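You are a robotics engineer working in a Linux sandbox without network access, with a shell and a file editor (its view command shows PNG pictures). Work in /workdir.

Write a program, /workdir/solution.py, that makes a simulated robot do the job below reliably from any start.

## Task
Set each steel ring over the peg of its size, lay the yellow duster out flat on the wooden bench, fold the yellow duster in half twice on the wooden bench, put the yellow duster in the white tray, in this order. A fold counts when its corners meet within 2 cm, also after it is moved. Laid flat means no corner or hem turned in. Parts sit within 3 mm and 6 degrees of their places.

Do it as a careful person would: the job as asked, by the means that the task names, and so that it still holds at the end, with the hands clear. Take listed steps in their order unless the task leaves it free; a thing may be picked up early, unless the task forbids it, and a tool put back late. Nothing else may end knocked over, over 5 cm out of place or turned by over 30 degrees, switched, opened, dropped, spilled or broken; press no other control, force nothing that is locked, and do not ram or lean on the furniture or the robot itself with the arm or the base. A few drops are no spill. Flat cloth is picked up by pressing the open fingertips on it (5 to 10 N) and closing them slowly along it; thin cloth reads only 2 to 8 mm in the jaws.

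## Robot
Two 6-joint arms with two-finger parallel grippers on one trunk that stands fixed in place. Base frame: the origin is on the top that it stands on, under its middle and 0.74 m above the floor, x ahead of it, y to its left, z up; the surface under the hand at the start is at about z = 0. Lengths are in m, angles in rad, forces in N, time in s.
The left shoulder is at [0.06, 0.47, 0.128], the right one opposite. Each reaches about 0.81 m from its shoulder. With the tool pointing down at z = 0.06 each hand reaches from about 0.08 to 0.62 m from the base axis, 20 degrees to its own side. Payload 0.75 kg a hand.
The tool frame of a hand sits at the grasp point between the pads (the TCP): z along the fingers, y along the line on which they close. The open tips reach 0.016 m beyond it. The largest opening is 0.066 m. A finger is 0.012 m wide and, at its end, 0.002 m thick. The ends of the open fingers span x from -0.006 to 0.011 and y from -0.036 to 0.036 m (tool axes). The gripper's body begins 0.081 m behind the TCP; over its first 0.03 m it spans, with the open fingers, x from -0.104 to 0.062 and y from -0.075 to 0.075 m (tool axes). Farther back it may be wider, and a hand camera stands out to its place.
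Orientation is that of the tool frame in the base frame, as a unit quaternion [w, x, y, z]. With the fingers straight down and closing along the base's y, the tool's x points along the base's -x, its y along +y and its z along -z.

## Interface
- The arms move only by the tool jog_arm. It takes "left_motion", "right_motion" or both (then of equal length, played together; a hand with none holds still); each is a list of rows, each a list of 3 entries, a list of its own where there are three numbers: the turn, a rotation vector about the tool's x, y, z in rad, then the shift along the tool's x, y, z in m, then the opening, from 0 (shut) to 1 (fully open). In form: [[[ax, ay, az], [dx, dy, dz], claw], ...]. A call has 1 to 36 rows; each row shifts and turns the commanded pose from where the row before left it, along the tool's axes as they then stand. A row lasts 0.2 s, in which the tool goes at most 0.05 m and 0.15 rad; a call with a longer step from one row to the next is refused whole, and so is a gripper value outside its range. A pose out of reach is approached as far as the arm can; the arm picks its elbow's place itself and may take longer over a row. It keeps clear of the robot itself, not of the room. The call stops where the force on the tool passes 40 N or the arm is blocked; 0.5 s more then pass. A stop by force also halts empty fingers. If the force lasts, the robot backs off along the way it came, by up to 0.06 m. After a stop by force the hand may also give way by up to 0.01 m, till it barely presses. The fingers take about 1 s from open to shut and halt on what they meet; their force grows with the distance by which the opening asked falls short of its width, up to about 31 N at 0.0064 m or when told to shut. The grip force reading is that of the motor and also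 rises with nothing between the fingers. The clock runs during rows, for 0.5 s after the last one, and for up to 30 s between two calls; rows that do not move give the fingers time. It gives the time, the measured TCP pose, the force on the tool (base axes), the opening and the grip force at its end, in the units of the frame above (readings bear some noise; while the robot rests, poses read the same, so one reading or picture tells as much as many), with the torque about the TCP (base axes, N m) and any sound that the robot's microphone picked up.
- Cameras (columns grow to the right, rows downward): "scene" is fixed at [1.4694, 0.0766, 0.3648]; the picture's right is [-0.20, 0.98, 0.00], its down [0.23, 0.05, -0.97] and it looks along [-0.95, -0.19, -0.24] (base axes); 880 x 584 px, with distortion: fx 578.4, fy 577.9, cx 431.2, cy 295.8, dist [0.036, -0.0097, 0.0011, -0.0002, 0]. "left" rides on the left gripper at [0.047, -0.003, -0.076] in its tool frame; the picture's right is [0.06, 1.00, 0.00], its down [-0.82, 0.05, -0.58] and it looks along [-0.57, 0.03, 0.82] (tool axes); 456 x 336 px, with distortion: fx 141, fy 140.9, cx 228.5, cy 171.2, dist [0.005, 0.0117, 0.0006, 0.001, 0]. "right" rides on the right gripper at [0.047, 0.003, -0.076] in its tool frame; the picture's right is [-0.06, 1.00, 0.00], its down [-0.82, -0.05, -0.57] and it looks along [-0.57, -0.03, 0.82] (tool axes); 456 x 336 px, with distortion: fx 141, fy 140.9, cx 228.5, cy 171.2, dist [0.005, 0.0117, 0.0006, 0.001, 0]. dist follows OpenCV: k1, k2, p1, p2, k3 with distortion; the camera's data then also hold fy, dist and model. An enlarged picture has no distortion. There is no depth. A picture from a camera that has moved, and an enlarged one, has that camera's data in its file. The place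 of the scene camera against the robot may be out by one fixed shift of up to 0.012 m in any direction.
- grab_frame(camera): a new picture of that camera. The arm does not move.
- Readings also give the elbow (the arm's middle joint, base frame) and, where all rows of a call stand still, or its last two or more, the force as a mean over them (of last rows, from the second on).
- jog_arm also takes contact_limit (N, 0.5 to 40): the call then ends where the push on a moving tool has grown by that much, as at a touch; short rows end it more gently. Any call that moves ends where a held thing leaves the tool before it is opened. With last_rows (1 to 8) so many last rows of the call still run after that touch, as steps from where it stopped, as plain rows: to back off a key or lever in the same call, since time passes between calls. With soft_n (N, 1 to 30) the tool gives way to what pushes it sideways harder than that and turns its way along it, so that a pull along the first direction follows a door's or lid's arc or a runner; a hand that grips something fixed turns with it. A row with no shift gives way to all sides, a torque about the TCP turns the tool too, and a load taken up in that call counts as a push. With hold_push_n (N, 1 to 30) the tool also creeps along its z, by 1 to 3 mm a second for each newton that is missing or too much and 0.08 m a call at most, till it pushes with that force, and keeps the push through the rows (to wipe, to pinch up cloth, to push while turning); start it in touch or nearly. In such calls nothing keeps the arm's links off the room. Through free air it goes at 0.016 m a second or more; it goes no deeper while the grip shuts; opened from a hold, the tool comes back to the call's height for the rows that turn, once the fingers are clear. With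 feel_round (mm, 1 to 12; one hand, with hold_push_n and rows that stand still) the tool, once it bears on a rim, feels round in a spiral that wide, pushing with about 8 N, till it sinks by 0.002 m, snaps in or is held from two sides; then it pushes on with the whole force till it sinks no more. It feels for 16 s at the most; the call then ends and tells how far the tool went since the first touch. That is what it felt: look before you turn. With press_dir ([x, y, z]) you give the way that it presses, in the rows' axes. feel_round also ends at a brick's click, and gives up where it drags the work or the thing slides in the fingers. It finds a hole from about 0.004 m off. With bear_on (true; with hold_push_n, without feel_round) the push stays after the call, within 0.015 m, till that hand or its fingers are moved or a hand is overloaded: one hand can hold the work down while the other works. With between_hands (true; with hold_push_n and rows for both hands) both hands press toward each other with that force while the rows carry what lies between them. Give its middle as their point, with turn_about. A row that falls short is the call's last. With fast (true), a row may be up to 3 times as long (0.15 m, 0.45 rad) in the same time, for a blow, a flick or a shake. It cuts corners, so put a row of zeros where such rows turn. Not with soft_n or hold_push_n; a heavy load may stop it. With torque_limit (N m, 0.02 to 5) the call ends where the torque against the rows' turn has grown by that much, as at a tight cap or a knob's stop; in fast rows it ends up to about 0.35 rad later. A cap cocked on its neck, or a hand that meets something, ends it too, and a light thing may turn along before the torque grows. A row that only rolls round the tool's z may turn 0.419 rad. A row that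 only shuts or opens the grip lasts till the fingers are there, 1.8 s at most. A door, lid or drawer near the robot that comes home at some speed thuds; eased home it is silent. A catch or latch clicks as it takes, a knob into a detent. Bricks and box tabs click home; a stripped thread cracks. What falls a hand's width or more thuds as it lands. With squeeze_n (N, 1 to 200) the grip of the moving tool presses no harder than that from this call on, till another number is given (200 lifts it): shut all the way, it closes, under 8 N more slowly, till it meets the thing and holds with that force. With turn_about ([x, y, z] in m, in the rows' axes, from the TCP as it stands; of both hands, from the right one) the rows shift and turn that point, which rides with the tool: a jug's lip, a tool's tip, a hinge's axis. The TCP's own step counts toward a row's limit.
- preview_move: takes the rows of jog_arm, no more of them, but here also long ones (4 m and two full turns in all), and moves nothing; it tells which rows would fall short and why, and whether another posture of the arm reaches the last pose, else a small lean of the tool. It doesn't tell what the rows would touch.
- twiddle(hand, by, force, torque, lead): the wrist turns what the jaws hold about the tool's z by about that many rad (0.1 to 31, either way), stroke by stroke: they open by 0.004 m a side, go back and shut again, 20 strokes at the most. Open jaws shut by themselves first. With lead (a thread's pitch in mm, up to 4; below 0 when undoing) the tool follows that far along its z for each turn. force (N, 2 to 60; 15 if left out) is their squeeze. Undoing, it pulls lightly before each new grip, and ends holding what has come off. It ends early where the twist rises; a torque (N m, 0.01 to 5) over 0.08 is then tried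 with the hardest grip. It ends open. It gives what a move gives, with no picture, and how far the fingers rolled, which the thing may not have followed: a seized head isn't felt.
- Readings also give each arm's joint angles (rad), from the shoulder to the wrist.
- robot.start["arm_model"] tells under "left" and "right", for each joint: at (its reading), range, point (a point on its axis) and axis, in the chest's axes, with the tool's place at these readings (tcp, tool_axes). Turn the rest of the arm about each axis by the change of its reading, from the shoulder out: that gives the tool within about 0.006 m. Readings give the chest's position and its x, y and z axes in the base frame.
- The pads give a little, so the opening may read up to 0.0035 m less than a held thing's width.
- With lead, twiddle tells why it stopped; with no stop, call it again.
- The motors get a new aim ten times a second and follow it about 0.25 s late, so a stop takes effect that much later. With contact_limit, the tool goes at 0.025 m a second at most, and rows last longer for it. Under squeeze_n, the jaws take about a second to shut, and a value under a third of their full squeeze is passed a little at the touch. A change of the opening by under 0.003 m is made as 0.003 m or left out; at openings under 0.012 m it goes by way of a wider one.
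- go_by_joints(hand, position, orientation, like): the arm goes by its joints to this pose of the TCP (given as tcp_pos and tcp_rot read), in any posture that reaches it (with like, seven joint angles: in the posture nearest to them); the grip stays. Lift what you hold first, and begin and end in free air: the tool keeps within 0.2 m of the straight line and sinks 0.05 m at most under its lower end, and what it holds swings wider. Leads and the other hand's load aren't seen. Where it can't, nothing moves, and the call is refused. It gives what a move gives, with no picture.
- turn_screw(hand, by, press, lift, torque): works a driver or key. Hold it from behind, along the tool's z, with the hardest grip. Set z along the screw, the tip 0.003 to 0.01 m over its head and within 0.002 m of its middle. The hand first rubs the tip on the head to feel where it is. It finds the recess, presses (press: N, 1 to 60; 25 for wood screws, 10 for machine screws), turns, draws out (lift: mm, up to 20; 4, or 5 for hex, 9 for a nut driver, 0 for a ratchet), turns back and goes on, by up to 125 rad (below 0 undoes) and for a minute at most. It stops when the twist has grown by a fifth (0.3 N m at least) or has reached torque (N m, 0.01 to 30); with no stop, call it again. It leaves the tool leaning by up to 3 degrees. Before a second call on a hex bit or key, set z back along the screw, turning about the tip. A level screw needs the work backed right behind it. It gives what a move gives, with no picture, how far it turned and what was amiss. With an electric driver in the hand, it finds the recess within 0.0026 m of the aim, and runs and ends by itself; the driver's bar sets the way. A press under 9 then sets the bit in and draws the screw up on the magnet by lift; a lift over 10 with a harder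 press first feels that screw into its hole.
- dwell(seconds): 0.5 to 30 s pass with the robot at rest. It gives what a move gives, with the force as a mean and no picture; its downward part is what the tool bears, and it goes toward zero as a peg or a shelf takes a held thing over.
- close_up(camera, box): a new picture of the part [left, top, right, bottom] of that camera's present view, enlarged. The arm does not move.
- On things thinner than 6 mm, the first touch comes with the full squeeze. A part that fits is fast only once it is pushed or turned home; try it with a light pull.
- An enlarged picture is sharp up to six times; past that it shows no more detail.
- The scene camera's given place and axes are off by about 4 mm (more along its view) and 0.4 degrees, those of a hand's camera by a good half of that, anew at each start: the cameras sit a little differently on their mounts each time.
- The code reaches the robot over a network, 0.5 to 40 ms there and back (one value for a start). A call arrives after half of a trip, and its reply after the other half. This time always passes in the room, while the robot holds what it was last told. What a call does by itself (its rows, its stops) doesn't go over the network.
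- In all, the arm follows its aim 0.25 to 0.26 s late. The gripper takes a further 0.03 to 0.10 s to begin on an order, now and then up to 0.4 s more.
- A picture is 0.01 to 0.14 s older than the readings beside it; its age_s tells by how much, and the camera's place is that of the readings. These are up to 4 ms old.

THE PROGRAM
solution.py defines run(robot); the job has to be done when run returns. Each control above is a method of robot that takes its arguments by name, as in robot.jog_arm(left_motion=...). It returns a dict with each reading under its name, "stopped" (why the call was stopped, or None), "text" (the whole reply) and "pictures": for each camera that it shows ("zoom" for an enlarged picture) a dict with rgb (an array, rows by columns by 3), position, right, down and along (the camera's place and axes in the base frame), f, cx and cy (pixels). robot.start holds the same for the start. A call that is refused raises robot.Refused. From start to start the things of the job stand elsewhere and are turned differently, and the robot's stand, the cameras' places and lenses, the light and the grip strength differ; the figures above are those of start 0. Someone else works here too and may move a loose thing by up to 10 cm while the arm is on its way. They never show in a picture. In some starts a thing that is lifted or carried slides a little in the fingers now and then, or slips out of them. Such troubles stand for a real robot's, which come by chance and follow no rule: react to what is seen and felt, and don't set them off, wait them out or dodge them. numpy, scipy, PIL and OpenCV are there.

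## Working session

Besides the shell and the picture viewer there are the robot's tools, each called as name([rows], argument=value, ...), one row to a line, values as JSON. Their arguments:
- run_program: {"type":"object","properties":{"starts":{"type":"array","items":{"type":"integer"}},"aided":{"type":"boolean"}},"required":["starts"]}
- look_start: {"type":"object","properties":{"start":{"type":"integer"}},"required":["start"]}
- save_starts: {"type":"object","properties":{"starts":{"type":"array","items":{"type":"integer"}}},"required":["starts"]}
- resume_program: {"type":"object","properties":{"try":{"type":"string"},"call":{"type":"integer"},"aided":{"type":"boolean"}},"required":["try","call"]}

Start 0 reads:
time: 0.0
left_tcp_pos: [0.2986, 0.1906, 0.2631]
left_tcp_rot: [-0.007, 0.001, 1.0, 0.008]
left_force: [-0.4, 0.5, -0.1]
left_moment: [-0.03, -0.04, 0.05]
left_width: 0.0659
left_finger_force: 0.0
left_joint angles: [0.864, 0.049, 0.0, 1.396, 0.0, 1.719, 0.86]
left_elbow: [0.108, 0.4141, 0.4249]
right_tcp_pos: [0.3502, -0.0334, 0.2209]
right_tcp_rot: [-0.006, -0.005, 1.0, -0.01]
right_force: [0.9, 0.0, -0.2]
right_moment: [-0.01, 0.03, 0.01]
right_width: 0.0659
right_finger_force: 0.0
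right_joint angles: [0.984, 0.798, 0.0, 0.342, 0.002, 2.026, 0.974]
right_elbow: [0.202, -0.2568, 0.2951]
chest position: [-0.0001, 0.0001, 0.128]
chest axes: [[1.0, 0.0, 0.0], [0.0, 1.0, 0.0], [0.0, 0.0, 1.0]]
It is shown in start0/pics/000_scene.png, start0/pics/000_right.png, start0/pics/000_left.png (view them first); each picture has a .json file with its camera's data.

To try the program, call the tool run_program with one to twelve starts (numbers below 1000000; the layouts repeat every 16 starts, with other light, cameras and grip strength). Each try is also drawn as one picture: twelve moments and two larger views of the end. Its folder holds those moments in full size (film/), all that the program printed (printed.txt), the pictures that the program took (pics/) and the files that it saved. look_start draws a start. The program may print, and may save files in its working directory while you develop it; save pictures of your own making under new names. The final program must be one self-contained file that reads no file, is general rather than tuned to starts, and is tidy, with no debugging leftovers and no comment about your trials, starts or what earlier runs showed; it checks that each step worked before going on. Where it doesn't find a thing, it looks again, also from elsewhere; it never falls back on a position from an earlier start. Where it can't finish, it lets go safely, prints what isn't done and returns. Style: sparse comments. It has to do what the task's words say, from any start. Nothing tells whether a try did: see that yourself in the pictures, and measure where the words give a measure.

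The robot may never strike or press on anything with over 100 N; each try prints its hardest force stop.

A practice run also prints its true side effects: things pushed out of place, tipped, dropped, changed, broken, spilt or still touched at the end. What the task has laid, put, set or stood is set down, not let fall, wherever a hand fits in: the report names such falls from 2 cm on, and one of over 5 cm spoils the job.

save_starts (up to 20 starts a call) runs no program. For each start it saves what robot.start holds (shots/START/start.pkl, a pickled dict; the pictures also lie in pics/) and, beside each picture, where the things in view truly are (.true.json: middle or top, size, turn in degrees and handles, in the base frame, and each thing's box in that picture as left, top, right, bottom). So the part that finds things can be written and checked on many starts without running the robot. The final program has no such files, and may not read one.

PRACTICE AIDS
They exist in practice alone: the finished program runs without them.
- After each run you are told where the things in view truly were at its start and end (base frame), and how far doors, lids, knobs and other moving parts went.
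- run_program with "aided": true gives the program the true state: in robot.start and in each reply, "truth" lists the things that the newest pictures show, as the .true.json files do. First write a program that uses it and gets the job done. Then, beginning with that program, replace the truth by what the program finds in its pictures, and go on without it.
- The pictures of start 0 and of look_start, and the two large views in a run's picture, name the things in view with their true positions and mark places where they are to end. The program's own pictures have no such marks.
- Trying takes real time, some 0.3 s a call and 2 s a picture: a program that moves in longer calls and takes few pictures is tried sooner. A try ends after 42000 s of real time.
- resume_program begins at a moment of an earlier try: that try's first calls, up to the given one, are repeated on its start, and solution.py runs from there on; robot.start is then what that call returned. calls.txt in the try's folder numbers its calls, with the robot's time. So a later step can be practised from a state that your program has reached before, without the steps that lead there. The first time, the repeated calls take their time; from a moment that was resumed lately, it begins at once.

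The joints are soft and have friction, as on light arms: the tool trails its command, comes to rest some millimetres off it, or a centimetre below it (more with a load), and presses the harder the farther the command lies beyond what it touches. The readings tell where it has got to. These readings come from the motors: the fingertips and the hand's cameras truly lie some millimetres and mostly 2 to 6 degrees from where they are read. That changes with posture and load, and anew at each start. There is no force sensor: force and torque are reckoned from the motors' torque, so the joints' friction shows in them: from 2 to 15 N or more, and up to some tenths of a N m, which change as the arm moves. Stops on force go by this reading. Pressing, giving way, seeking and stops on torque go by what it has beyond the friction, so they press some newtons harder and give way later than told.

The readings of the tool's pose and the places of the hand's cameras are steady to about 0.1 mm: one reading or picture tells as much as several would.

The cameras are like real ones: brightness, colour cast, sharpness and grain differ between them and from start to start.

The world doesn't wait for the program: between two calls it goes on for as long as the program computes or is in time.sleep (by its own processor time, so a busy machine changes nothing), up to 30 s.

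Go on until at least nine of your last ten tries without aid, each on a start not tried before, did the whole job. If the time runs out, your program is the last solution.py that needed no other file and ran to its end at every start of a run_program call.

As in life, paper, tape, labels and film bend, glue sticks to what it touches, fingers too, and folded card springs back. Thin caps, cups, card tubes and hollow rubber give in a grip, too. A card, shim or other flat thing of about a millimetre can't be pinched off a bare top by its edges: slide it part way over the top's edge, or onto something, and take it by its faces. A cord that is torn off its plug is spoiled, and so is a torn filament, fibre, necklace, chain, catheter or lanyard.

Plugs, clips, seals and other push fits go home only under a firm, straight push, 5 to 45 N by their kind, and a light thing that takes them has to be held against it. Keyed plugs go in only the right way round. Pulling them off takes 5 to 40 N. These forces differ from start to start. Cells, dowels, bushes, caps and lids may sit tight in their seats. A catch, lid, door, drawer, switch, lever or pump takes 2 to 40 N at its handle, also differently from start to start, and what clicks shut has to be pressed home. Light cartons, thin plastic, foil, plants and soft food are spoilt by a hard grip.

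```bash
cd /workdir; ls -laR . | head -50; cat start0/pics/*.json; nproc; free -g; python3 -c "import numpy, scipy, cv2, PIL; print(numpy.__version__, scipy.__version__, cv2.__version__, PIL.__version__)"; pip list 2>/dev/null
```

```text
.:
total 16
drwxr-xr-x  4 agent agent 4096 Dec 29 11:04 .
drwxr-xr-x 22 root  root  4096 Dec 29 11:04 ..
drwxr-xr-x  2 agent agent 4096 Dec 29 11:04 pics
drwxr-xr-x  3 agent agent 4096 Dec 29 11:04 start0

./pics:
total 8
drwxr-xr-x 2 agent agent 4096 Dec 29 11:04 .
drwxr-xr-x 4 agent agent 4096 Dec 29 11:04 ..

./start0:
total 12
drwxr-xr-x 3 agent agent 4096 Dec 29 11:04 .
drwxr-xr-x 4 agent agent 4096 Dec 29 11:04 ..
drwxr-xr-x 2 agent agent 4096 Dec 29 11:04 pics

./start0/pics:
total 1216
drwxr-xr-x 2 agent agent   4096 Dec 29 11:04 .
drwxr-xr-x 3 agent agent   4096 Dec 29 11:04 ..
-rw-r--r-- 1 agent agent    273 Jan  1  1970 000_left.json
-rw-r--r-- 1 agent agent 216647 Jan  1  1970 000_left.png
-rw-r--r-- 1 agent agent    275 Jan  1  1970 000_right.json
-rw-r--r-- 1 agent agent 252081 Jan  1  1970 000_right.png
-rw-r--r-- 1 agent agent    276 Jan  1  1970 000_scene.json
-rw-r--r-- 1 agent agent 752934 Jan  1  1970 000_scene.png
{"position": [0.2537, 0.1862, 0.3398], "right": [-0.0566, 0.9982, 0.0166], "down": [0.8241, 0.0373, 0.5651], "along": [0.5636, 0.0457, -0.8248], "f": 141.0, "cx": 228.5, "cy": 171.2, "fy": 140.9, "dist": [0.005, 0.0117, 0.0006, 0.001, 0], "model": "radial", "age_s": 0.031}{"position": [0.3043, -0.0283, 0.2967], "right": [0.0506, 0.9986, -0.0197], "down": [0.824, -0.0306, 0.5658], "along": [0.5644, -0.0448, -0.8243], "f": 141.0, "cx": 228.5, "cy": 171.2, "fy": 140.9, "dist": [0.005, 0.0117, 0.0006, 0.001, 0], "model": "radial", "age_s": 0.017}{"position": [1.4694, 0.0766, 0.3648], "right": [-0.1985, 0.9801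, 0.0], "down": [0.2318, 0.0469, -0.9716], "along": [-0.9523, -0.1928, -0.2365], "f": 578.4, "cx": 431.2, "cy": 295.8, "fy": 577.9, "dist": [0.036, -0.0097, 0.0011, -0.0002, 0], "model": "radial", "age_s": 0.049}2
               total        used        free      shared  buff/cache   available
Mem:               3           0           3           0           0           3
Swap:              0           0           0
2.3.5 1.16.1 4.12.0 12.3.0
```

View /workdir/start0/pics/000_scene.png

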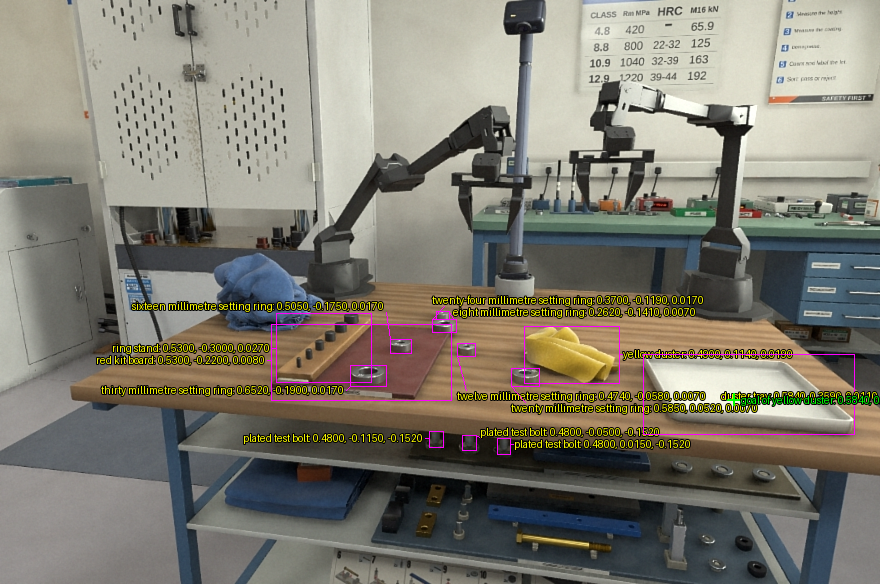

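View /workdir/start0/pics/000_right.png

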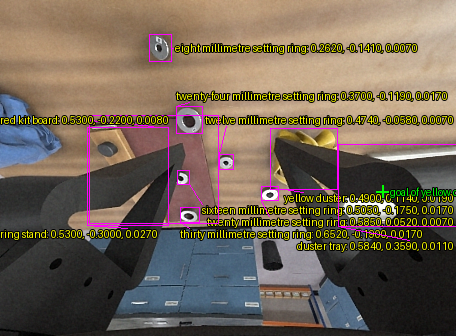

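View /workdir/start0/pics/000_left.png

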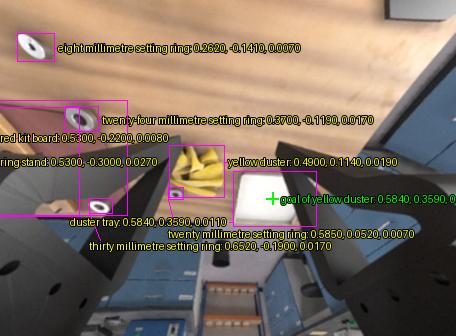

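save_starts(starts=[0,1,2,3,4,5,6,7,8,9,10,11,12,13,14,15])

```text
shots/0: start.pkl, pics/000_scene.true.json, pics/000_right.true.json, pics/000_left.true.json
shots/1: start.pkl, pics/000_scene.true.json, pics/000_right.true.json, pics/000_left.true.json
shots/2: start.pkl, pics/000_scene.true.json, pics/000_right.true.json, pics/000_left.true.json
shots/3: start.pkl, pics/000_scene.true.json, pics/000_right.true.json, pics/000_left.true.json
shots/4: start.pkl, pics/000_scene.true.json, pics/000_right.true.json, pics/000_left.true.json
shots/5: start.pkl, pics/000_scene.true.json, pics/000_right.true.json, pics/000_left.true.json
shots/6: start.pkl, pics/000_scene.true.json, pics/000_right.true.json, pics/000_left.true.json
shots/7: start.pkl, pics/000_scene.true.json, pics/000_right.true.json, pics/000_left.true.json
shots/8: start.pkl, pics/000_scene.true.json, pics/000_right.true.json, pics/000_left.true.json
shots/9: start.pkl, pics/000_scene.true.json, pics/000_right.true.json, pics/000_left.true.json
shots/10: start.pkl, pics/000_scene.true.json, pics/000_right.true.json, pics/000_left.true.json
shots/11: start.pkl, pics/000_scene.true.json, pics/000_right.true.json, pics/000_left.true.json
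shots/12: start.pkl, pics/000_scene.true.json, pics/000_right.true.json, pics/000_left.true.json
shots/13: start.pkl, pics/000_scene.true.json, pics/000_right.true.json, pics/000_left.true.json
shots/14: start.pkl, pics/000_scene.true.json, pics/000_right.true.json, pics/000_left.true.json
shots/15: start.pkl, pics/000_scene.true.json, pics/000_right.true.json, pics/000_left.true.json
```

```bash
cd /workdir; ls -R shots/0; cat shots/0/pics/000_scene.true.json; python3 -c "
import pickle
d=pickle.load(open('shots/0/start.pkl','rb'))
for k,v in d.items():
    if k=='pictures':
        for c,p in v.items():
            print(c,{a:(b if a!='rgb' else b.shape) for a,b in p.items()})
    else: print(k,':',v)
"
```

```text
shots/0:
pics
start.pkl

shots/0/pics:
000_left.json
000_left.png
000_left.true.json
000_right.json
000_right.png
000_right.true.json
000_scene.json
000_scene.png
000_scene.true.json
{"time_s": 0.0, "things": [{"name": "eight millimetre setting ring", "centre": [0.262, -0.141, 0.007], "size": [0.026, 0.026, 0.014], "yaw": -117.0, "tilt": 0, "foot_top_z": [0.0, 0.014], "box": [436, 311, 449, 319]}, {"name": "twelve millimetre setting ring", "centre": [0.474, -0.058, 0.007], "size": [0.03, 0.03, 0.014], "yaw": 151.0, "tilt": 0, "foot_top_z": [0.0, 0.014], "box": [457, 343, 475, 356]}, {"name": "sixteen millimetre setting ring", "centre": [0.505, -0.175, 0.017], "size": [0.035, 0.035, 0.014], "yaw": 74.0, "tilt": 0, "foot_top_z": [0.01, 0.024], "box": [390, 339, 411, 353]}, {"name": "twenty millimetre setting ring", "centre": [0.585, 0.052, 0.007], "size": [0.04, 0.04, 0.014], "yaw": -152.0, "tilt": 0, "foot_top_z": [0.0, 0.014], "box": [511, 368, 539, 386]}, {"name": "twenty-four millimetre setting ring", "centre": [0.37, -0.119, 0.017], "size": [0.046, 0.046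, 0.014], "yaw": 113.0, "tilt": 0, "foot_top_z": [0.01, 0.024], "box": [432, 319, 456, 332]}, {"name": "thirty millimetre setting ring", "centre": [0.652, -0.19, 0.017], "size": [0.052, 0.052, 0.014], "yaw": 75.0, "tilt": 0, "foot_top_z": [0.01, 0.024], "box": [350, 365, 386, 386]}, {"name": "yellow duster", "centre": [0.49, 0.114, 0.019], "corners": [[0.406, 0.065, 0.002], [0.495, 0.048, 0.043], [0.581, 0.144, 0.001], [0.454, 0.189, 0.001]], "top_z": 0.054, "own_corners": [[0.46, 0.045, 0.001], [0.412, 0.153, 0.001], [0.454, 0.189, 0.001], [0.581, 0.144, 0.001]], "lies_open": 0.23, "box": [524, 326, 619, 383]}, {"name": "wooden bench", "top": [0.335, -0.05, 0.0], "size": [1.18, 0.79], "yaw": 90.0}, {"name": "white tray", "top": [0.584, 0.359, 0.003], "size": [0.21, 0.21], "yaw": 91.0}, {"name": "red kit board", "centre": [0.53, -0.22, 0.008], "size": [0.23, 0.33, 0.016], "yaw": 90.0, "tilt": 0, "foot_top_z": [0.0, 0.016], "box": [271, 324, 451, 400]}, {"name": "ring stand", "centre": [0.53, -0.3, 0.027], "size": [0.06, 0.31, 0.033], "yaw": 90.0, "tilt": 0, "foot_top_z": [0.01, 0.043], "box": [276, 313, 371, 382]}, {"name": "plated test bolt", "centre": [0.48, -0.05, -0.152], "size": [0.024, 0.028, 0.075], "yaw": 90.0, "tilt": 0, "foot_top_z": [-0.19, -0.115], "box": [462, 435, 476, 450]}, {"name": "plated test bolt", "centre": [0.48, 0.015, -0.152], "size": [0.024, 0.028, 0.075], "yaw": 90.0, "tilt": 0, "foot_top_z": [-0.19, -0.115], "box": [497, 438, 510, 454]}, {"name": "plated test bolt", "centre": [0.48, -0.115, -0.152], "size": [0.024, 0.028, 0.075], "yaw": 90.0, "tilt": 0, "foot_top_z": [-0.19, -0.115], "box": [429, 431, 443, 447]}, {"name": "duster tray", "centre": [0.584, 0.359, 0.011], "size": [0.22, 0.22, 0.022], "yaw": 91.0, "tilt": 0, "foot_top_z": [0.0, 0.022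], "box": [643, 354, 854, 434]}]}stopped : None
text : time: 0.0
left_tcp_pos: [0.2986, 0.1906, 0.2631]
left_tcp_rot: [-0.007, 0.001, 1.0, 0.008]
left_force: [-0.4, 0.5, -0.1]
left_moment: [-0.03, -0.04, 0.05]
left_width: 0.0659
left_finger_force: 0.0
left_joint angles: [0.864, 0.049, 0.0, 1.396, 0.0, 1.719, 0.86]
left_elbow: [0.108, 0.4141, 0.4249]
right_tcp_pos: [0.3502, -0.0334, 0.2209]
right_tcp_rot: [-0.006, -0.005, 1.0, -0.01]
right_force: [0.9, 0.0, -0.2]
right_moment: [-0.01, 0.03, 0.01]
right_width: 0.0659
right_finger_force: 0.0
right_joint angles: [0.984, 0.798, 0.0, 0.342, 0.002, 2.026, 0.974]
right_elbow: [0.202, -0.2568, 0.2951]
chest position: [-0.0001, 0.0001, 0.128]
chest axes: [[1.0, 0.0, 0.0], [0.0, 1.0, 0.0], [0.0, 0.0, 1.0]]
time : 0.0
left_tcp_pos : [0.2986, 0.1906, 0.2631]
left_tcp_rot : [-0.007, 0.001, 1.0, 0.008]
left_force : [-0.4, 0.5, -0.1]
left_moment : [-0.03, -0.04, 0.05]
left_width : 0.0659
left_finger_force : 0.0
left_joint angles : [0.864, 0.049, 0.0, 1.396, 0.0, 1.719, 0.86]
left_elbow : [0.108, 0.4141, 0.4249]
right_tcp_pos : [0.3502, -0.0334, 0.2209]
right_tcp_rot : [-0.006, -0.005, 1.0, -0.01]
right_force : [0.9, 0.0, -0.2]
right_moment : [-0.01, 0.03, 0.01]
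right_width : 0.0659
right_finger_force : 0.0
right_joint angles : [0.984, 0.798, 0.0, 0.342, 0.002, 2.026, 0.974]
right_elbow : [0.202, -0.2568, 0.2951]
chest position : [-0.0001, 0.0001, 0.128]
chest axes : [[1.0, 0.0, 0.0], [0.0, 1.0, 0.0], [0.0, 0.0, 1.0]]
scene {'position': array([1.4694, 0.0766, 0.3648]), 'right': array([-0.1985,  0.9801,  0.    ]), 'down': array([ 0.2318,  0.0469, -0.9716]), 'along': array([-0.9523, -0.1928, -0.2365]), 'f': 578.4, 'cx': 431.2, 'cy': 295.8, 'fy': 577.9, 'dist': array([ 0.036 , -0.0097,  0.0011, -0.0002,  0.    ]), 'model': 'radial', 'age_s': 0.049, 'rgb': (584, 880, 3)}
right {'position': array([ 0.3043, -0.0283,  0.2967]), 'right': array([ 0.0506,  0.9986, -0.0197]), 'down': array([ 0.824 , -0.0306,  0.5658]), 'along': array([ 0.5644, -0.0448, -0.8243]), 'f': 141.0, 'cx': 228.5, 'cy': 171.2, 'fy': 140.9, 'dist': array([0.005 , 0.0117, 0.0006, 0.001 , 0.    ]), 'model': 'radial', 'age_s': 0.017, 'rgb': (336, 456, 3)}
left {'position': array([0.2537, 0.1862, 0.3398]), 'right': array([-0.0566,  0.9982,  0.0166]), 'down': array([0.8241, 0.0373, 0.5651]), 'along': array([ 0.5636,  0.0457, -0.8248]), 'f': 141.0, 'cx': 228.5, 'cy': 171.2, 'fy': 140.9, 'dist': array([0.005 , 0.0117, 0.0006, 0.001 , 0.    ]), 'model': 'radial', 'age_s': 0.031, 'rgb': (336, 456, 3)}
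arm_model : {'left': {'at': [0.86376, 0.04835, 0.0, 1.39539, 0.00052, 1.71932, 0.8608], 'range': [[-3.05433, 3.05433], [-1.81514, 1.22173], [0.0, 0.0], [0.03491, 3.10669], [-3.05433, 3.05433], [-1.8326, 2.19911], [-3.05433, 3.05433]], 'point': [[0.06, 0.47, -0.048], [0.06, 0.47, 0.0], [0.06, 0.47, 0.0], [0.108, 0.4138, 0.2968], [0.2369, 0.2629, 0.3221], [0.3013, 0.1875, 0.3348], [0.2998, 0.1892, 0.2301]], 'axis': [[0.0, 0.0, -1.0], [0.7603, 0.6495, 0.0], [0.0, 0.0, 0.0], [0.7603, 0.6495, 0.0], [-0.6443, 0.7542, -0.1267], [0.7604, 0.6495, -0.0006], [0.0144, -0.0159, 0.9998]], 'slides': [False, False, False, False, False, False, False], 'tcp': [0.2985, 0.1907, 0.1351], 'tool_axes': [[-0.9999, 0.0023, 0.0136], [0.0025, 0.9999, 0.0159], [-0.0136, 0.0159, -0.9998]]}, 'right': {'at': [0.98419, 0.79744, 0.0, 0.34139, 0.00122, 2.0258, 0.97407], 'range': [[-3.05433, 3.05433], [-1.81514, 1.22173], [0.0, 0.0], [0.03491, 3.10669], [-3.05433, 3.05433], [-1.8326, 2.19911], [-3.05433, 3.05433]], 'point': [[0.06, -0.47, -0.048], [0.06, -0.47, 0.0], [0.06, -0.47, 0.0], [0.2019, -0.2566, 0.167], [0.3024, -0.1053, 0.2507], [0.3527, -0.0297, 0.2926], [0.3512, -0.0316, 0.1878]], 'axis': [[0.0, 0.0, 1.0], [-0.8328, 0.5535, 0.0], [0.0, 0.0, 0.0], [-0.8328, 0.5535, 0.0], [0.5027, 0.7563, 0.4186], [-0.8331, 0.5531, 0.0011], [-0.0137, -0.0187, -0.9997]], 'slides': [False, False, False, False, False, False, False], 'tcp': [0.35, -0.0334, 0.0929], 'tool_axes': [[-0.9999, -0.0098, 0.0131], [-0.01, 0.9998, -0.0185], [-0.0129, -0.0187, -0.9997]]}}
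```

```bash
cd /workdir; python3 -c "
import json,pickle
for s in range(16):
    t=json.load(open(f'shots/{s}/pics/000_scene.true.json'))
    d=pickle.load(open(f'shots/{s}/start.pkl','rb'))
    print('---',s, d['pictures']['scene']['position'], d['pictures']['scene']['along'], d['pictures']['scene']['f'], d['pictures']['scene']['rgb'].shape,d['pictures']['left']['rgb'].shape,d['pictures']['left']['f'], d['arm_model']['left']['point'][1], d['chest position'], d['left_tcp_pos'], d['right_tcp_pos'])
    for x in t['things']:
        if 'bolt' in x['name']: continue
        print('  ',x['name'][:28].ljust(28), x.get('centre',x.get('top')), x.get('size'), x.get('yaw'), x.get('lies_open',''), x.get('top_z',''))
"
python3 -c "
from PIL import Image
import numpy as np
for k in range(4):
    im=Image.new('RGB',(1760,1168))
    for i in range(4):
        a=Image.open(f'shots/{4*k+i}/pics/000_scene.png')
        im.paste(a,((i%2)*880,(i//2)*584))
    im.save(f'/tmp/m{k}.png')
"
```

```text
--- 0 [1.4694 0.0766 0.3648] [-0.9523 -0.1928 -0.2365] 578.4 (584, 880, 3) (336, 456, 3) 141.0 [0.06, 0.47, 0.0] [-0.0001, 0.0001, 0.128] [0.2986, 0.1906, 0.2631] [0.3502, -0.0334, 0.2209]
   eight millimetre setting rin [0.262, -0.141, 0.007] [0.026, 0.026, 0.014] -117.0  
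   twelve millimetre setting ri [0.474, -0.058, 0.007] [0.03, 0.03, 0.014] 151.0  
   sixteen millimetre setting r [0.505, -0.175, 0.017] [0.035, 0.035, 0.014] 74.0  
   twenty millimetre setting ri [0.585, 0.052, 0.007] [0.04, 0.04, 0.014] -152.0  
   twenty-four millimetre setti [0.37, -0.119, 0.017] [0.046, 0.046, 0.014] 113.0  
   thirty millimetre setting ri [0.652, -0.19, 0.017] [0.052, 0.052, 0.014] 75.0  
   yellow duster                [0.49, 0.114, 0.019] None None 0.23 0.054
   wooden bench                 [0.335, -0.05, 0.0] [1.18, 0.79] 90.0  
   white tray                   [0.584, 0.359, 0.003] [0.21, 0.21] 91.0  
   red kit board                [0.53, -0.22, 0.008] [0.23, 0.33, 0.016] 90.0  
   ring stand                   [0.53, -0.3, 0.027] [0.06, 0.31, 0.033] 90.0  
   duster tray                  [0.584, 0.359, 0.011] [0.22, 0.22, 0.022] 91.0  
--- 1 [-0.4784  0.7004  0.5881] [ 0.662  -0.5193 -0.5405] 595.1 (584, 880, 3) (336, 456, 3) 141.0 [0.06, 0.47, 0.0] [0.0, 0.0, 0.128] [0.336, 0.25, 0.252] [0.373, -0.6537, 0.2121]
   eight millimetre setting rin [0.706, -0.071, 0.007] [0.026, 0.026, 0.014] -20.0  
   twelve millimetre setting ri [0.714, -0.162, 0.007] [0.03, 0.03, 0.014] 120.0  
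   sixteen millimetre setting r [0.546, -0.191, 0.017] [0.035, 0.035, 0.014] -34.0  
   twenty millimetre setting ri [0.369, -0.235, 0.017] [0.04, 0.04, 0.014] 174.0  
   twenty-four millimetre setti [0.433, -0.091, 0.013] [0.046, 0.046, 0.014] -27.0  
   thirty millimetre setting ri [0.617, -0.052, 0.007] [0.052, 0.052, 0.014] -29.0  
   yellow duster                [0.513, 0.066, 0.019] None None 0.27 0.057
   wooden bench                 [0.335, -0.05, 0.0] [1.18, 0.79] 90.0  
   white tray                   [0.585, 0.37, 0.003] [0.21, 0.21] 90.0  
   blue t-shirt                 [0.338, -0.522, 0.044] None None 0.12 0.144
   duster tray                  [0.585, 0.37, 0.011] [0.22, 0.22, 0.022] 90.0  
   ring stand                   [0.53, -0.3, 0.027] [0.06, 0.31, 0.033] 90.0  
--- 2 [ 1.753  -0.3826  0.5525] [-0.9325  0.1708 -0.3181] 783.1 (584, 880, 3) (336, 456, 3) 141.0 [0.06, 0.47, 0.0] [0.0, -0.0, 0.128] [0.3063, 0.1769, 0.2587] [0.3663, -0.6653, 0.2142]
   eight millimetre setting rin [0.318, -0.146, 0.007] [0.026, 0.026, 0.014] 92.0  
   twelve millimetre setting ri [0.398, -0.037, 0.007] [0.03, 0.03, 0.014] 13.0  
   sixteen millimetre setting r [0.528, -0.225, 0.017] [0.035, 0.035, 0.014] 167.0  
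   twenty millimetre setting ri [0.564, 0.033, 0.007] [0.04, 0.04, 0.014] -179.0  
   twenty-four millimetre setti [0.322, -0.228, 0.007] [0.046, 0.046, 0.014] 113.0  
   thirty millimetre setting ri [0.643, -0.116, 0.017] [0.052, 0.052, 0.014] 28.0  
   yellow duster                [0.515, 0.151, 0.019] None None 0.26 0.049
   wooden bench                 [0.335, -0.05, 0.0] [1.18, 0.79] 90.0  
   white tray                   [0.601, 0.35, 0.003] [0.21, 0.21] 88.0  
   blue t-shirt                 [0.338, -0.522, 0.044] None None 0.12 0.144
   duster tray                  [0.601, 0.35, 0.011] [0.22, 0.22, 0.022] 88.0  
   ring stand                   [0.53, -0.3, 0.027] [0.06, 0.31, 0.033] 90.0  
--- 3 [1.0286 0.848  0.4498] [-0.5886 -0.7331 -0.3409] 708.6 (584, 880, 3) (336, 456, 3) 141.0 [0.06, 0.47, 0.0] [0.0, 0.0001, 0.128] [0.283, 0.2139, 0.296] [0.3456, -0.061, 0.2213]
   eight millimetre setting rin [0.412, -0.162, 0.017] [0.026, 0.026, 0.014] -169.0  
   twelve millimetre setting ri [0.309, -0.157, 0.007] [0.03, 0.03, 0.014] -54.0  
   sixteen millimetre setting r [0.501, -0.196, 0.017] [0.035, 0.035, 0.014] 138.0  
   twenty millimetre setting ri [0.386, -0.215, 0.017] [0.04, 0.04, 0.014] 16.0  
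   twenty-four millimetre setti [0.61, -0.133, 0.017] [0.046, 0.046, 0.014] -127.0  
   thirty millimetre setting ri [0.486, -0.066, 0.007] [0.052, 0.052, 0.014] -170.0  
   yellow duster                [0.55, 0.092, 0.018] None None 0.26 0.046
   wooden bench                 [0.335, -0.05, 0.0] [1.18, 0.79] 90.0  
   white tray                   [0.603, 0.338, 0.003] [0.21, 0.21] 88.0  
   red kit board                [0.53, -0.22, 0.008] [0.23, 0.33, 0.016] 90.0  
   ring stand                   [0.53, -0.3, 0.027] [0.06, 0.31, 0.033] 90.0  
   duster tray                  [0.603, 0.338, 0.011] [0.22, 0.22, 0.022] 88.0  
--- 4 [ 0.8449 -1.0828  0.3836] [-0.4254  0.8315 -0.3573] 649.5 (584, 880, 3) (336, 456, 3) 141.0 [0.06, 0.47, 0.0] [0.0001, -0.0, 0.128] [0.3545, 0.2215, 0.223] [0.3708, -0.6584, 0.2413]
   eight millimetre setting rin [0.284, -0.189, 0.007] [0.026, 0.026, 0.014] 145.0  
   twelve millimetre setting ri [0.633, -0.164, 0.017] [0.03, 0.03, 0.014] 148.0  
   sixteen millimetre setting r [0.533, -0.197, 0.017] [0.035, 0.035, 0.014] -2.0  
   twenty millimetre setting ri [0.242, -0.123, 0.007] [0.04, 0.04, 0.014] -78.0  
   twenty-four millimetre setti [0.486, -0.087, 0.013] [0.046, 0.046, 0.014] 134.0  
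   thirty millimetre setting ri [0.67, -0.088, 0.013] [0.052, 0.052, 0.014] -87.0  
   yellow duster                [0.544, 0.089, 0.016] None None 0.29 0.055
   wooden bench                 [0.335, -0.05, 0.0] [1.18, 0.79] 90.0  
   white tray                   [0.597, 0.349, 0.003] [0.21, 0.21] 88.0  
   blue t-shirt                 [0.338, -0.522, 0.044] None None 0.12 0.144
   duster tray                  [0.597, 0.349, 0.011] [0.22, 0.22, 0.022] 88.0  
   ring stand                   [0.53, -0.3, 0.027] [0.06, 0.31, 0.033] 90.0  
--- 5 [1.3985 0.123  0.6122] [-0.8612 -0.2061 -0.4647] 601.0 (584, 880, 3) (336, 456, 3) 141.0 [0.06, 0.47, 0.0] [0.0001, 0.0001, 0.1279] [0.3399, 0.244, 0.2616] [0.3656, -0.6655, 0.214]
   eight millimetre setting rin [0.354, -0.206, 0.012] [0.026, 0.026, 0.014] -87.0  
   twelve millimetre setting ri [0.697, -0.096, 0.013] [0.03, 0.03, 0.014] -168.0  
   sixteen millimetre setting r [0.492, -0.226, 0.017] [0.035, 0.035, 0.014] -1.0  
   twenty millimetre setting ri [0.432, -0.047, 0.007] [0.04, 0.04, 0.014] 108.0  
   twenty-four millimetre setti [0.424, -0.149, 0.017] [0.046, 0.046, 0.014] -120.0  
   thirty millimetre setting ri [0.626, -0.216, 0.017] [0.052, 0.052, 0.014] -20.0  
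   yellow duster                [0.566, 0.125, 0.018] None None 0.28 0.05
   wooden bench                 [0.335, -0.05, 0.0] [1.18, 0.79] 90.0  
   white tray                   [0.592, 0.347, 0.003] [0.21, 0.21] 87.0  
   blue t-shirt                 [0.338, -0.522, 0.044] None None 0.12 0.144
   duster tray                  [0.592, 0.347, 0.011] [0.22, 0.22, 0.022] 87.0  
   ring stand                   [0.53, -0.3, 0.027] [0.06, 0.31, 0.033] 90.0  
--- 6 [1.0932 0.8213 0.3386] [-0.6433 -0.7318 -0.2248] 694.4 (584, 880, 3) (336, 456, 3) 141.0 [0.06, 0.47, 0.0] [0.0, 0.0001, 0.128] [0.3329, 0.2528, 0.2629] [0.3496, -0.0395, 0.221]
   eight millimetre setting rin [0.467, -0.077, 0.007] [0.026, 0.026, 0.014] -161.0  
   twelve millimetre setting ri [0.404, -0.193, 0.017] [0.03, 0.03, 0.014] 119.0  
   sixteen millimetre setting r [0.515, -0.215, 0.017] [0.035, 0.035, 0.014] -84.0  
   twenty millimetre setting ri [0.323, -0.266, 0.007] [0.04, 0.04, 0.014] -115.0  
   twenty-four millimetre setti [0.355, -0.115, 0.014] [0.046, 0.046, 0.014] -1.0  
   thirty millimetre setting ri [0.676, -0.068, 0.007] [0.052, 0.052, 0.014] 132.0  
   yellow duster                [0.585, 0.099, 0.018] None None 0.23 0.049
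   wooden bench                 [0.335, -0.05, 0.0] [1.18, 0.79] 90.0  
   white tray                   [0.593, 0.353, 0.003] [0.21, 0.21] 89.0  
   red kit board                [0.53, -0.22, 0.008] [0.23, 0.33, 0.016] 90.0  
   ring stand                   [0.53, -0.3, 0.027] [0.06, 0.31, 0.033] 90.0  
   duster tray                  [0.593, 0.353, 0.011] [0.22, 0.22, 0.022] 89.0  
--- 7 [0.7755 0.9938 0.4127] [-0.4856 -0.813  -0.3213] 647.5 (584, 880, 3) (336, 456, 3) 141.0 [0.06, 0.47, 0.0] [0.0, 0.0001, 0.1279] [0.3364, 0.2478, 0.2447] [0.3709, -0.6606, 0.2612]
   eight millimetre setting rin [0.464, -0.198, 0.017] [0.026, 0.026, 0.014] -150.0  
   twelve millimetre setting ri [0.688, -0.231, 0.017] [0.03, 0.03, 0.014] -68.0  
   sixteen millimetre setting r [0.542, -0.191, 0.017] [0.035, 0.035, 0.014] -29.0  
   twenty millimetre setting ri [0.38, -0.135, 0.017] [0.04, 0.04, 0.014] -128.0  
   twenty-four millimetre setti [0.466, -0.077, 0.007] [0.046, 0.046, 0.014] 33.0  
   thirty millimetre setting ri [0.664, -0.139, 0.017] [0.052, 0.052, 0.014] -76.0  
   yellow duster                [0.492, 0.07, 0.018] None None 0.24 0.053
   wooden bench                 [0.335, -0.05, 0.0] [1.18, 0.79] 90.0  
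   white tray                   [0.593, 0.354, 0.003] [0.21, 0.21] 88.0  
   blue t-shirt                 [0.338, -0.522, 0.044] None None 0.12 0.144
   duster tray                  [0.593, 0.354, 0.011] [0.22, 0.22, 0.022] 88.0  
--- 8 [0.4679 1.0407 0.528 ] [-0.2178 -0.863  -0.4559] 709.9 (584, 880, 3) (336, 456, 3) 141.0 [0.06, 0.47, 0.0] [-0.0001, -0.0, 0.128] [0.2809, 0.2166, 0.2951] [0.3679, -0.6651, 0.2591]
   eight millimetre setting rin [0.689, -0.174, 0.017] [0.026, 0.026, 0.014] 74.0  
   twelve millimetre setting ri [0.619, -0.003, 0.007] [0.03, 0.03, 0.014] -25.0  
   sixteen millimetre setting r [0.577, -0.184, 0.017] [0.035, 0.035, 0.014] 68.0  
   twenty millimetre setting ri [0.438, -0.135, 0.017] [0.04, 0.04, 0.014] -77.0  
   twenty-four millimetre setti [0.337, -0.156, 0.007] [0.046, 0.046, 0.014] 20.0  
   thirty millimetre setting ri [0.396, -0.036, 0.007] [0.052, 0.052, 0.014] -158.0  
   yellow duster                [0.453, 0.097, 0.018] None None 0.24 0.052
   wooden bench                 [0.335, -0.05, 0.0] [1.18, 0.79] 90.0  
   white tray                   [0.601, 0.358, 0.003] [0.21, 0.21] 94.0  
   blue t-shirt                 [0.338, -0.522, 0.044] None None 0.12 0.144
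--- 9 [1.2162 0.7347 0.4684] [-0.7464 -0.5593 -0.3607] 595.7 (584, 880, 3) (336, 456, 3) 141.0 [0.06, 0.47, 0.0] [0.0, 0.0001, 0.1281] [0.363, 0.4453, 0.2521] [0.3947, -0.4701, 0.2023]
   eight millimetre setting rin [0.493, 0.039, 0.007] [0.026, 0.026, 0.014] -57.0  
   twelve millimetre setting ri [0.39, 0.089, 0.007] [0.03, 0.03, 0.014] -12.0  
   sixteen millimetre setting r [0.496, -0.118, 0.017] [0.035, 0.035, 0.014] 165.0  
   twenty millimetre setting ri [0.261, -0.034, 0.007] [0.04, 0.04, 0.014] 90.0  
   twenty-four millimetre setti [0.346, -0.029, 0.013] [0.046, 0.046, 0.014] -42.0  
   thirty millimetre setting ri [0.648, 0.038, 0.007] [0.052, 0.052, 0.014] 31.0  
   yellow duster                [0.5, 0.184, 0.018] None None 0.27 0.052
   wooden bench                 [0.335, 0.05, 0.0] [1.18, 0.79] 90.0  
   white tray                   [0.597, 0.468, 0.003] [0.21, 0.21] 91.0  
   blue t-shirt                 [0.338, -0.422, 0.044] None None 0.12 0.144
   duster tray                  [0.597, 0.468, 0.011] [0.22, 0.22, 0.022] 91.0  
   ring stand                   [0.53, -0.2, 0.027] [0.06, 0.31, 0.033] 90.0  
   red kit board                [0.53, -0.12, 0.008] [0.23, 0.33, 0.016] 90.0  
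--- 10 [0.3149 1.0459 0.5563] [-0.0519 -0.8721 -0.4865] 732.3 (584, 880, 3) (336, 456, 3) 141.0 [0.06, 0.47, 0.0] [0.0, 0.0, 0.1281] [0.3026, 0.184, 0.2652] [0.3691, -0.66, 0.2101]
   eight millimetre setting rin [0.617, -0.219, 0.017] [0.026, 0.026, 0.014] 170.0  
   twelve millimetre setting ri [0.701, -0.162, 0.015] [0.03, 0.03, 0.014] -145.0  
   sixteen millimetre setting r [0.492, -0.186, 0.017] [0.035, 0.035, 0.014] 7.0  
   twenty millimetre setting ri [0.33, -0.255, 0.007] [0.04, 0.04, 0.014] -155.0  
   twenty-four millimetre setti [0.42, -0.088, 0.013] [0.046, 0.046, 0.014] -69.0  
   thirty millimetre setting ri [0.563, -0.113, 0.017] [0.052, 0.052, 0.014] 1.0  
   yellow duster                [0.546, 0.135, 0.018] None None 0.28 0.055
   wooden bench                 [0.335, -0.05, 0.0] [1.18, 0.79] 90.0  
   white tray                   [0.594, 0.389, 0.003] [0.21, 0.21] 91.0  
   blue t-shirt                 [0.338, -0.522, 0.044] None None 0.12 0.144
   duster tray                  [0.594, 0.389, 0.011] [0.22, 0.22, 0.022] 91.0  
   ring stand                   [0.53, -0.3, 0.027] [0.06, 0.31, 0.033] 90.0  
--- 11 [ 1.1233 -0.8541  0.5539] [-0.6502  0.5712 -0.501 ] 580.6 (584, 880, 3) (336, 456, 3) 141.0 [0.06, 0.47, 0.0] [-0.0002, -0.0002, 0.1281] [0.2947, 0.1963, 0.2996] [0.3694, -0.6616, 0.2509]
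   eight millimetre setting rin [0.322, -0.122, 0.007] [0.026, 0.026, 0.014] -8.0  
   twelve millimetre setting ri [0.732, -0.223, 0.007] [0.03, 0.03, 0.014] -33.0  
   sixteen millimetre setting r [0.519, -0.2, 0.017] [0.035, 0.035, 0.014] 149.0  
   twenty millimetre setting ri [0.425, -0.09, 0.013] [0.04, 0.04, 0.014] 9.0  
   twenty-four millimetre setti [0.335, -0.227, 0.007] [0.046, 0.046, 0.014] 82.0  
   thirty millimetre setting ri [0.565, -0.123, 0.017] [0.052, 0.052, 0.014] -40.0  
   yellow duster                [0.577, 0.086, 0.02] None None 0.26 0.056
   wooden bench                 [0.335, -0.05, 0.0] [1.18, 0.79] 90.0  
   white tray                   [0.585, 0.354, 0.003] [0.21, 0.21] 93.0  
   blue t-shirt                 [0.338, -0.522, 0.044] None None 0.12 0.144
   duster tray                  [0.585, 0.354, 0.011] [0.22, 0.22, 0.022] 93.0  
--- 12 [0.6119 1.3776 0.6138] [-0.2641 -0.8856 -0.3821] 783.1 (584, 880, 3) (336, 456, 3) 141.0 [0.06, 0.47, 0.0] [0.0001, -0.0001, 0.1279] [0.3487, 0.2314, 0.2447] [0.3756, -0.6493, 0.2122]
   eight millimetre setting rin [0.429, -0.027, 0.007] [0.026, 0.026, 0.014] -119.0  
   twelve millimetre setting ri [0.63, 0.045, 0.007] [0.03, 0.03, 0.014] 92.0  
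   sixteen millimetre setting r [0.521, -0.179, 0.017] [0.035, 0.035, 0.014] 82.0  
   twenty millimetre setting ri [0.585, -0.12, 0.017] [0.04, 0.04, 0.014] -15.0  
   twenty-four millimetre setti [0.344, -0.142, 0.012] [0.046, 0.046, 0.014] -121.0  
   thirty millimetre setting ri [0.672, -0.122, 0.017] [0.052, 0.052, 0.014] 50.0  
   yellow duster                [0.523, 0.072, 0.019] None None 0.26 0.057
   wooden bench                 [0.335, -0.05, 0.0] [1.18, 0.79] 90.0  
   white tray                   [0.599, 0.339, 0.003] [0.21, 0.21] 82.0  
   blue t-shirt                 [0.338, -0.522, 0.044] None None 0.12 0.144
   duster tray                  [0.599, 0.339, 0.011] [0.22, 0.22, 0.022] 82.0  
   hardened plate               [0.365, 0.27, -0.177] [0.156, 0.04, 0.01] 90.0  
   ring stand                   [0.53, -0.3, 0.027] [0.06, 0.31, 0.033] 90.0  
   beige kit board              [0.395, 0.17, -0.189] [0.66, 0.25, 0.021] 90.0  
--- 13 [1.2892 0.4134 0.6431] [-0.7493 -0.4062 -0.523 ] 624.6 (584, 880, 3) (336, 456, 3) 141.0 [0.06, 0.47, 0.0] [0.0, 0.0001, 0.128] [0.3762, 0.2793, 0.2238] [0.3781, -0.6452, 0.2123]
   eight millimetre setting rin [0.417, 0.012, 0.007] [0.026, 0.026, 0.014] 128.0  
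   twelve millimetre setting ri [0.721, -0.246, 0.007] [0.03, 0.03, 0.014] -90.0  
   sixteen millimetre setting r [0.533, -0.176, 0.017] [0.035, 0.035, 0.014] 77.0  
   twenty millimetre setting ri [0.494, -0.094, 0.014] [0.04, 0.04, 0.014] -52.0  
   twenty-four millimetre setti [0.385, -0.172, 0.017] [0.046, 0.046, 0.014] -84.0  
   thirty millimetre setting ri [0.698, -0.084, 0.012] [0.052, 0.052, 0.014] 14.0  
   yellow duster                [0.528, 0.116, 0.02] None None 0.28 0.057
   wooden bench                 [0.335, -0.05, 0.0] [1.18, 0.79] 90.0  
   white tray                   [0.607, 0.392, 0.003] [0.21, 0.21] 93.0  
   blue t-shirt                 [0.338, -0.522, 0.044] None None 0.12 0.144
   duster tray                  [0.607, 0.392, 0.011] [0.22, 0.22, 0.022] 93.0  
   ring stand                   [0.53, -0.3, 0.027] [0.06, 0.31, 0.033] 90.0  
--- 14 [ 1.1857 -0.7837  0.4926] [-0.7205  0.5271 -0.4506] 611.5 (584, 880, 3) (336, 456, 3) 141.0 [0.06, 0.47, 0.0] [-0.0, 0.0001, 0.1281] [0.2973, 0.1927, 0.29] [0.3679, -0.6619, 0.2131]
   eight millimetre setting rin [0.54, -0.145, 0.017] [0.026, 0.026, 0.014] -155.0  
   twelve millimetre setting ri [0.642, -0.208, 0.017] [0.03, 0.03, 0.014] -24.0  
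   sixteen millimetre setting r [0.498, -0.23, 0.017] [0.035, 0.035, 0.014] 156.0  
   twenty millimetre setting ri [0.367, 0.023, 0.007] [0.04, 0.04, 0.014] -55.0  
   twenty-four millimetre setti [0.35, -0.134, 0.013] [0.046, 0.046, 0.014] 123.0  
   thirty millimetre setting ri [0.471, -0.135, 0.017] [0.052, 0.052, 0.014] -32.0  
   yellow duster                [0.528, 0.117, 0.017] None None 0.26 0.054
   wooden bench                 [0.335, -0.05, 0.0] [1.18, 0.79] 90.0  
   white tray                   [0.59, 0.344, 0.003] [0.21, 0.21] 86.0  
   blue t-shirt                 [0.338, -0.522, 0.044] None None 0.12 0.144
   duster tray                  [0.59, 0.344, 0.011] [0.22, 0.22, 0.022] 86.0  
   ring stand                   [0.53, -0.3, 0.027] [0.06, 0.31, 0.033] 90.0  
--- 15 [0.8153 0.9911 0.3933] [-0.5105 -0.8073 -0.2959] 644.1 (584, 880, 3) (336, 456, 3) 141.0 [0.06, 0.47, 0.0] [-0.0001, -0.0001, 0.1282] [0.3514, 0.2258, 0.2234] [0.377, -0.6474, 0.2127]
   eight millimetre setting rin [0.391, 0.006, 0.007] [0.026, 0.026, 0.014] 153.0  
   twelve millimetre setting ri [0.468, -0.186, 0.017] [0.03, 0.03, 0.014] 3.0  
   sixteen millimetre setting r [0.551, -0.22, 0.017] [0.035, 0.035, 0.014] 150.0  
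   twenty millimetre setting ri [0.669, 0.032, 0.007] [0.04, 0.04, 0.014] 9.0  
   twenty-four millimetre setti [0.332, -0.129, 0.007] [0.046, 0.046, 0.014] -159.0  
   thirty millimetre setting ri [0.677, -0.144, 0.017] [0.052, 0.052, 0.014] 74.0  
   yellow duster                [0.527, 0.135, 0.019] None None 0.25 0.053
   wooden bench                 [0.335, -0.05, 0.0] [1.18, 0.79] 90.0  
   white tray                   [0.6, 0.351, 0.003] [0.21, 0.21] 85.0  
   blue t-shirt                 [0.338, -0.522, 0.044] None None 0.12 0.144
   duster tray                  [0.6, 0.351, 0.011] [0.22, 0.22, 0.022] 85.0  
   ring stand                   [0.53, -0.3, 0.027] [0.06, 0.31, 0.033] 90.0  
   beige kit board              [0.395, 0.17, -0.189] [0.66, 0.25, 0.021] 90.0  
   plated test nut              [0.41, 0.395, -0.183] [0.024, 0.028, 0.015] 90.0  
   plated test nut              [0.34, 0.405, -0.183] [0.024, 0.028, 0.015] 90.0  
```

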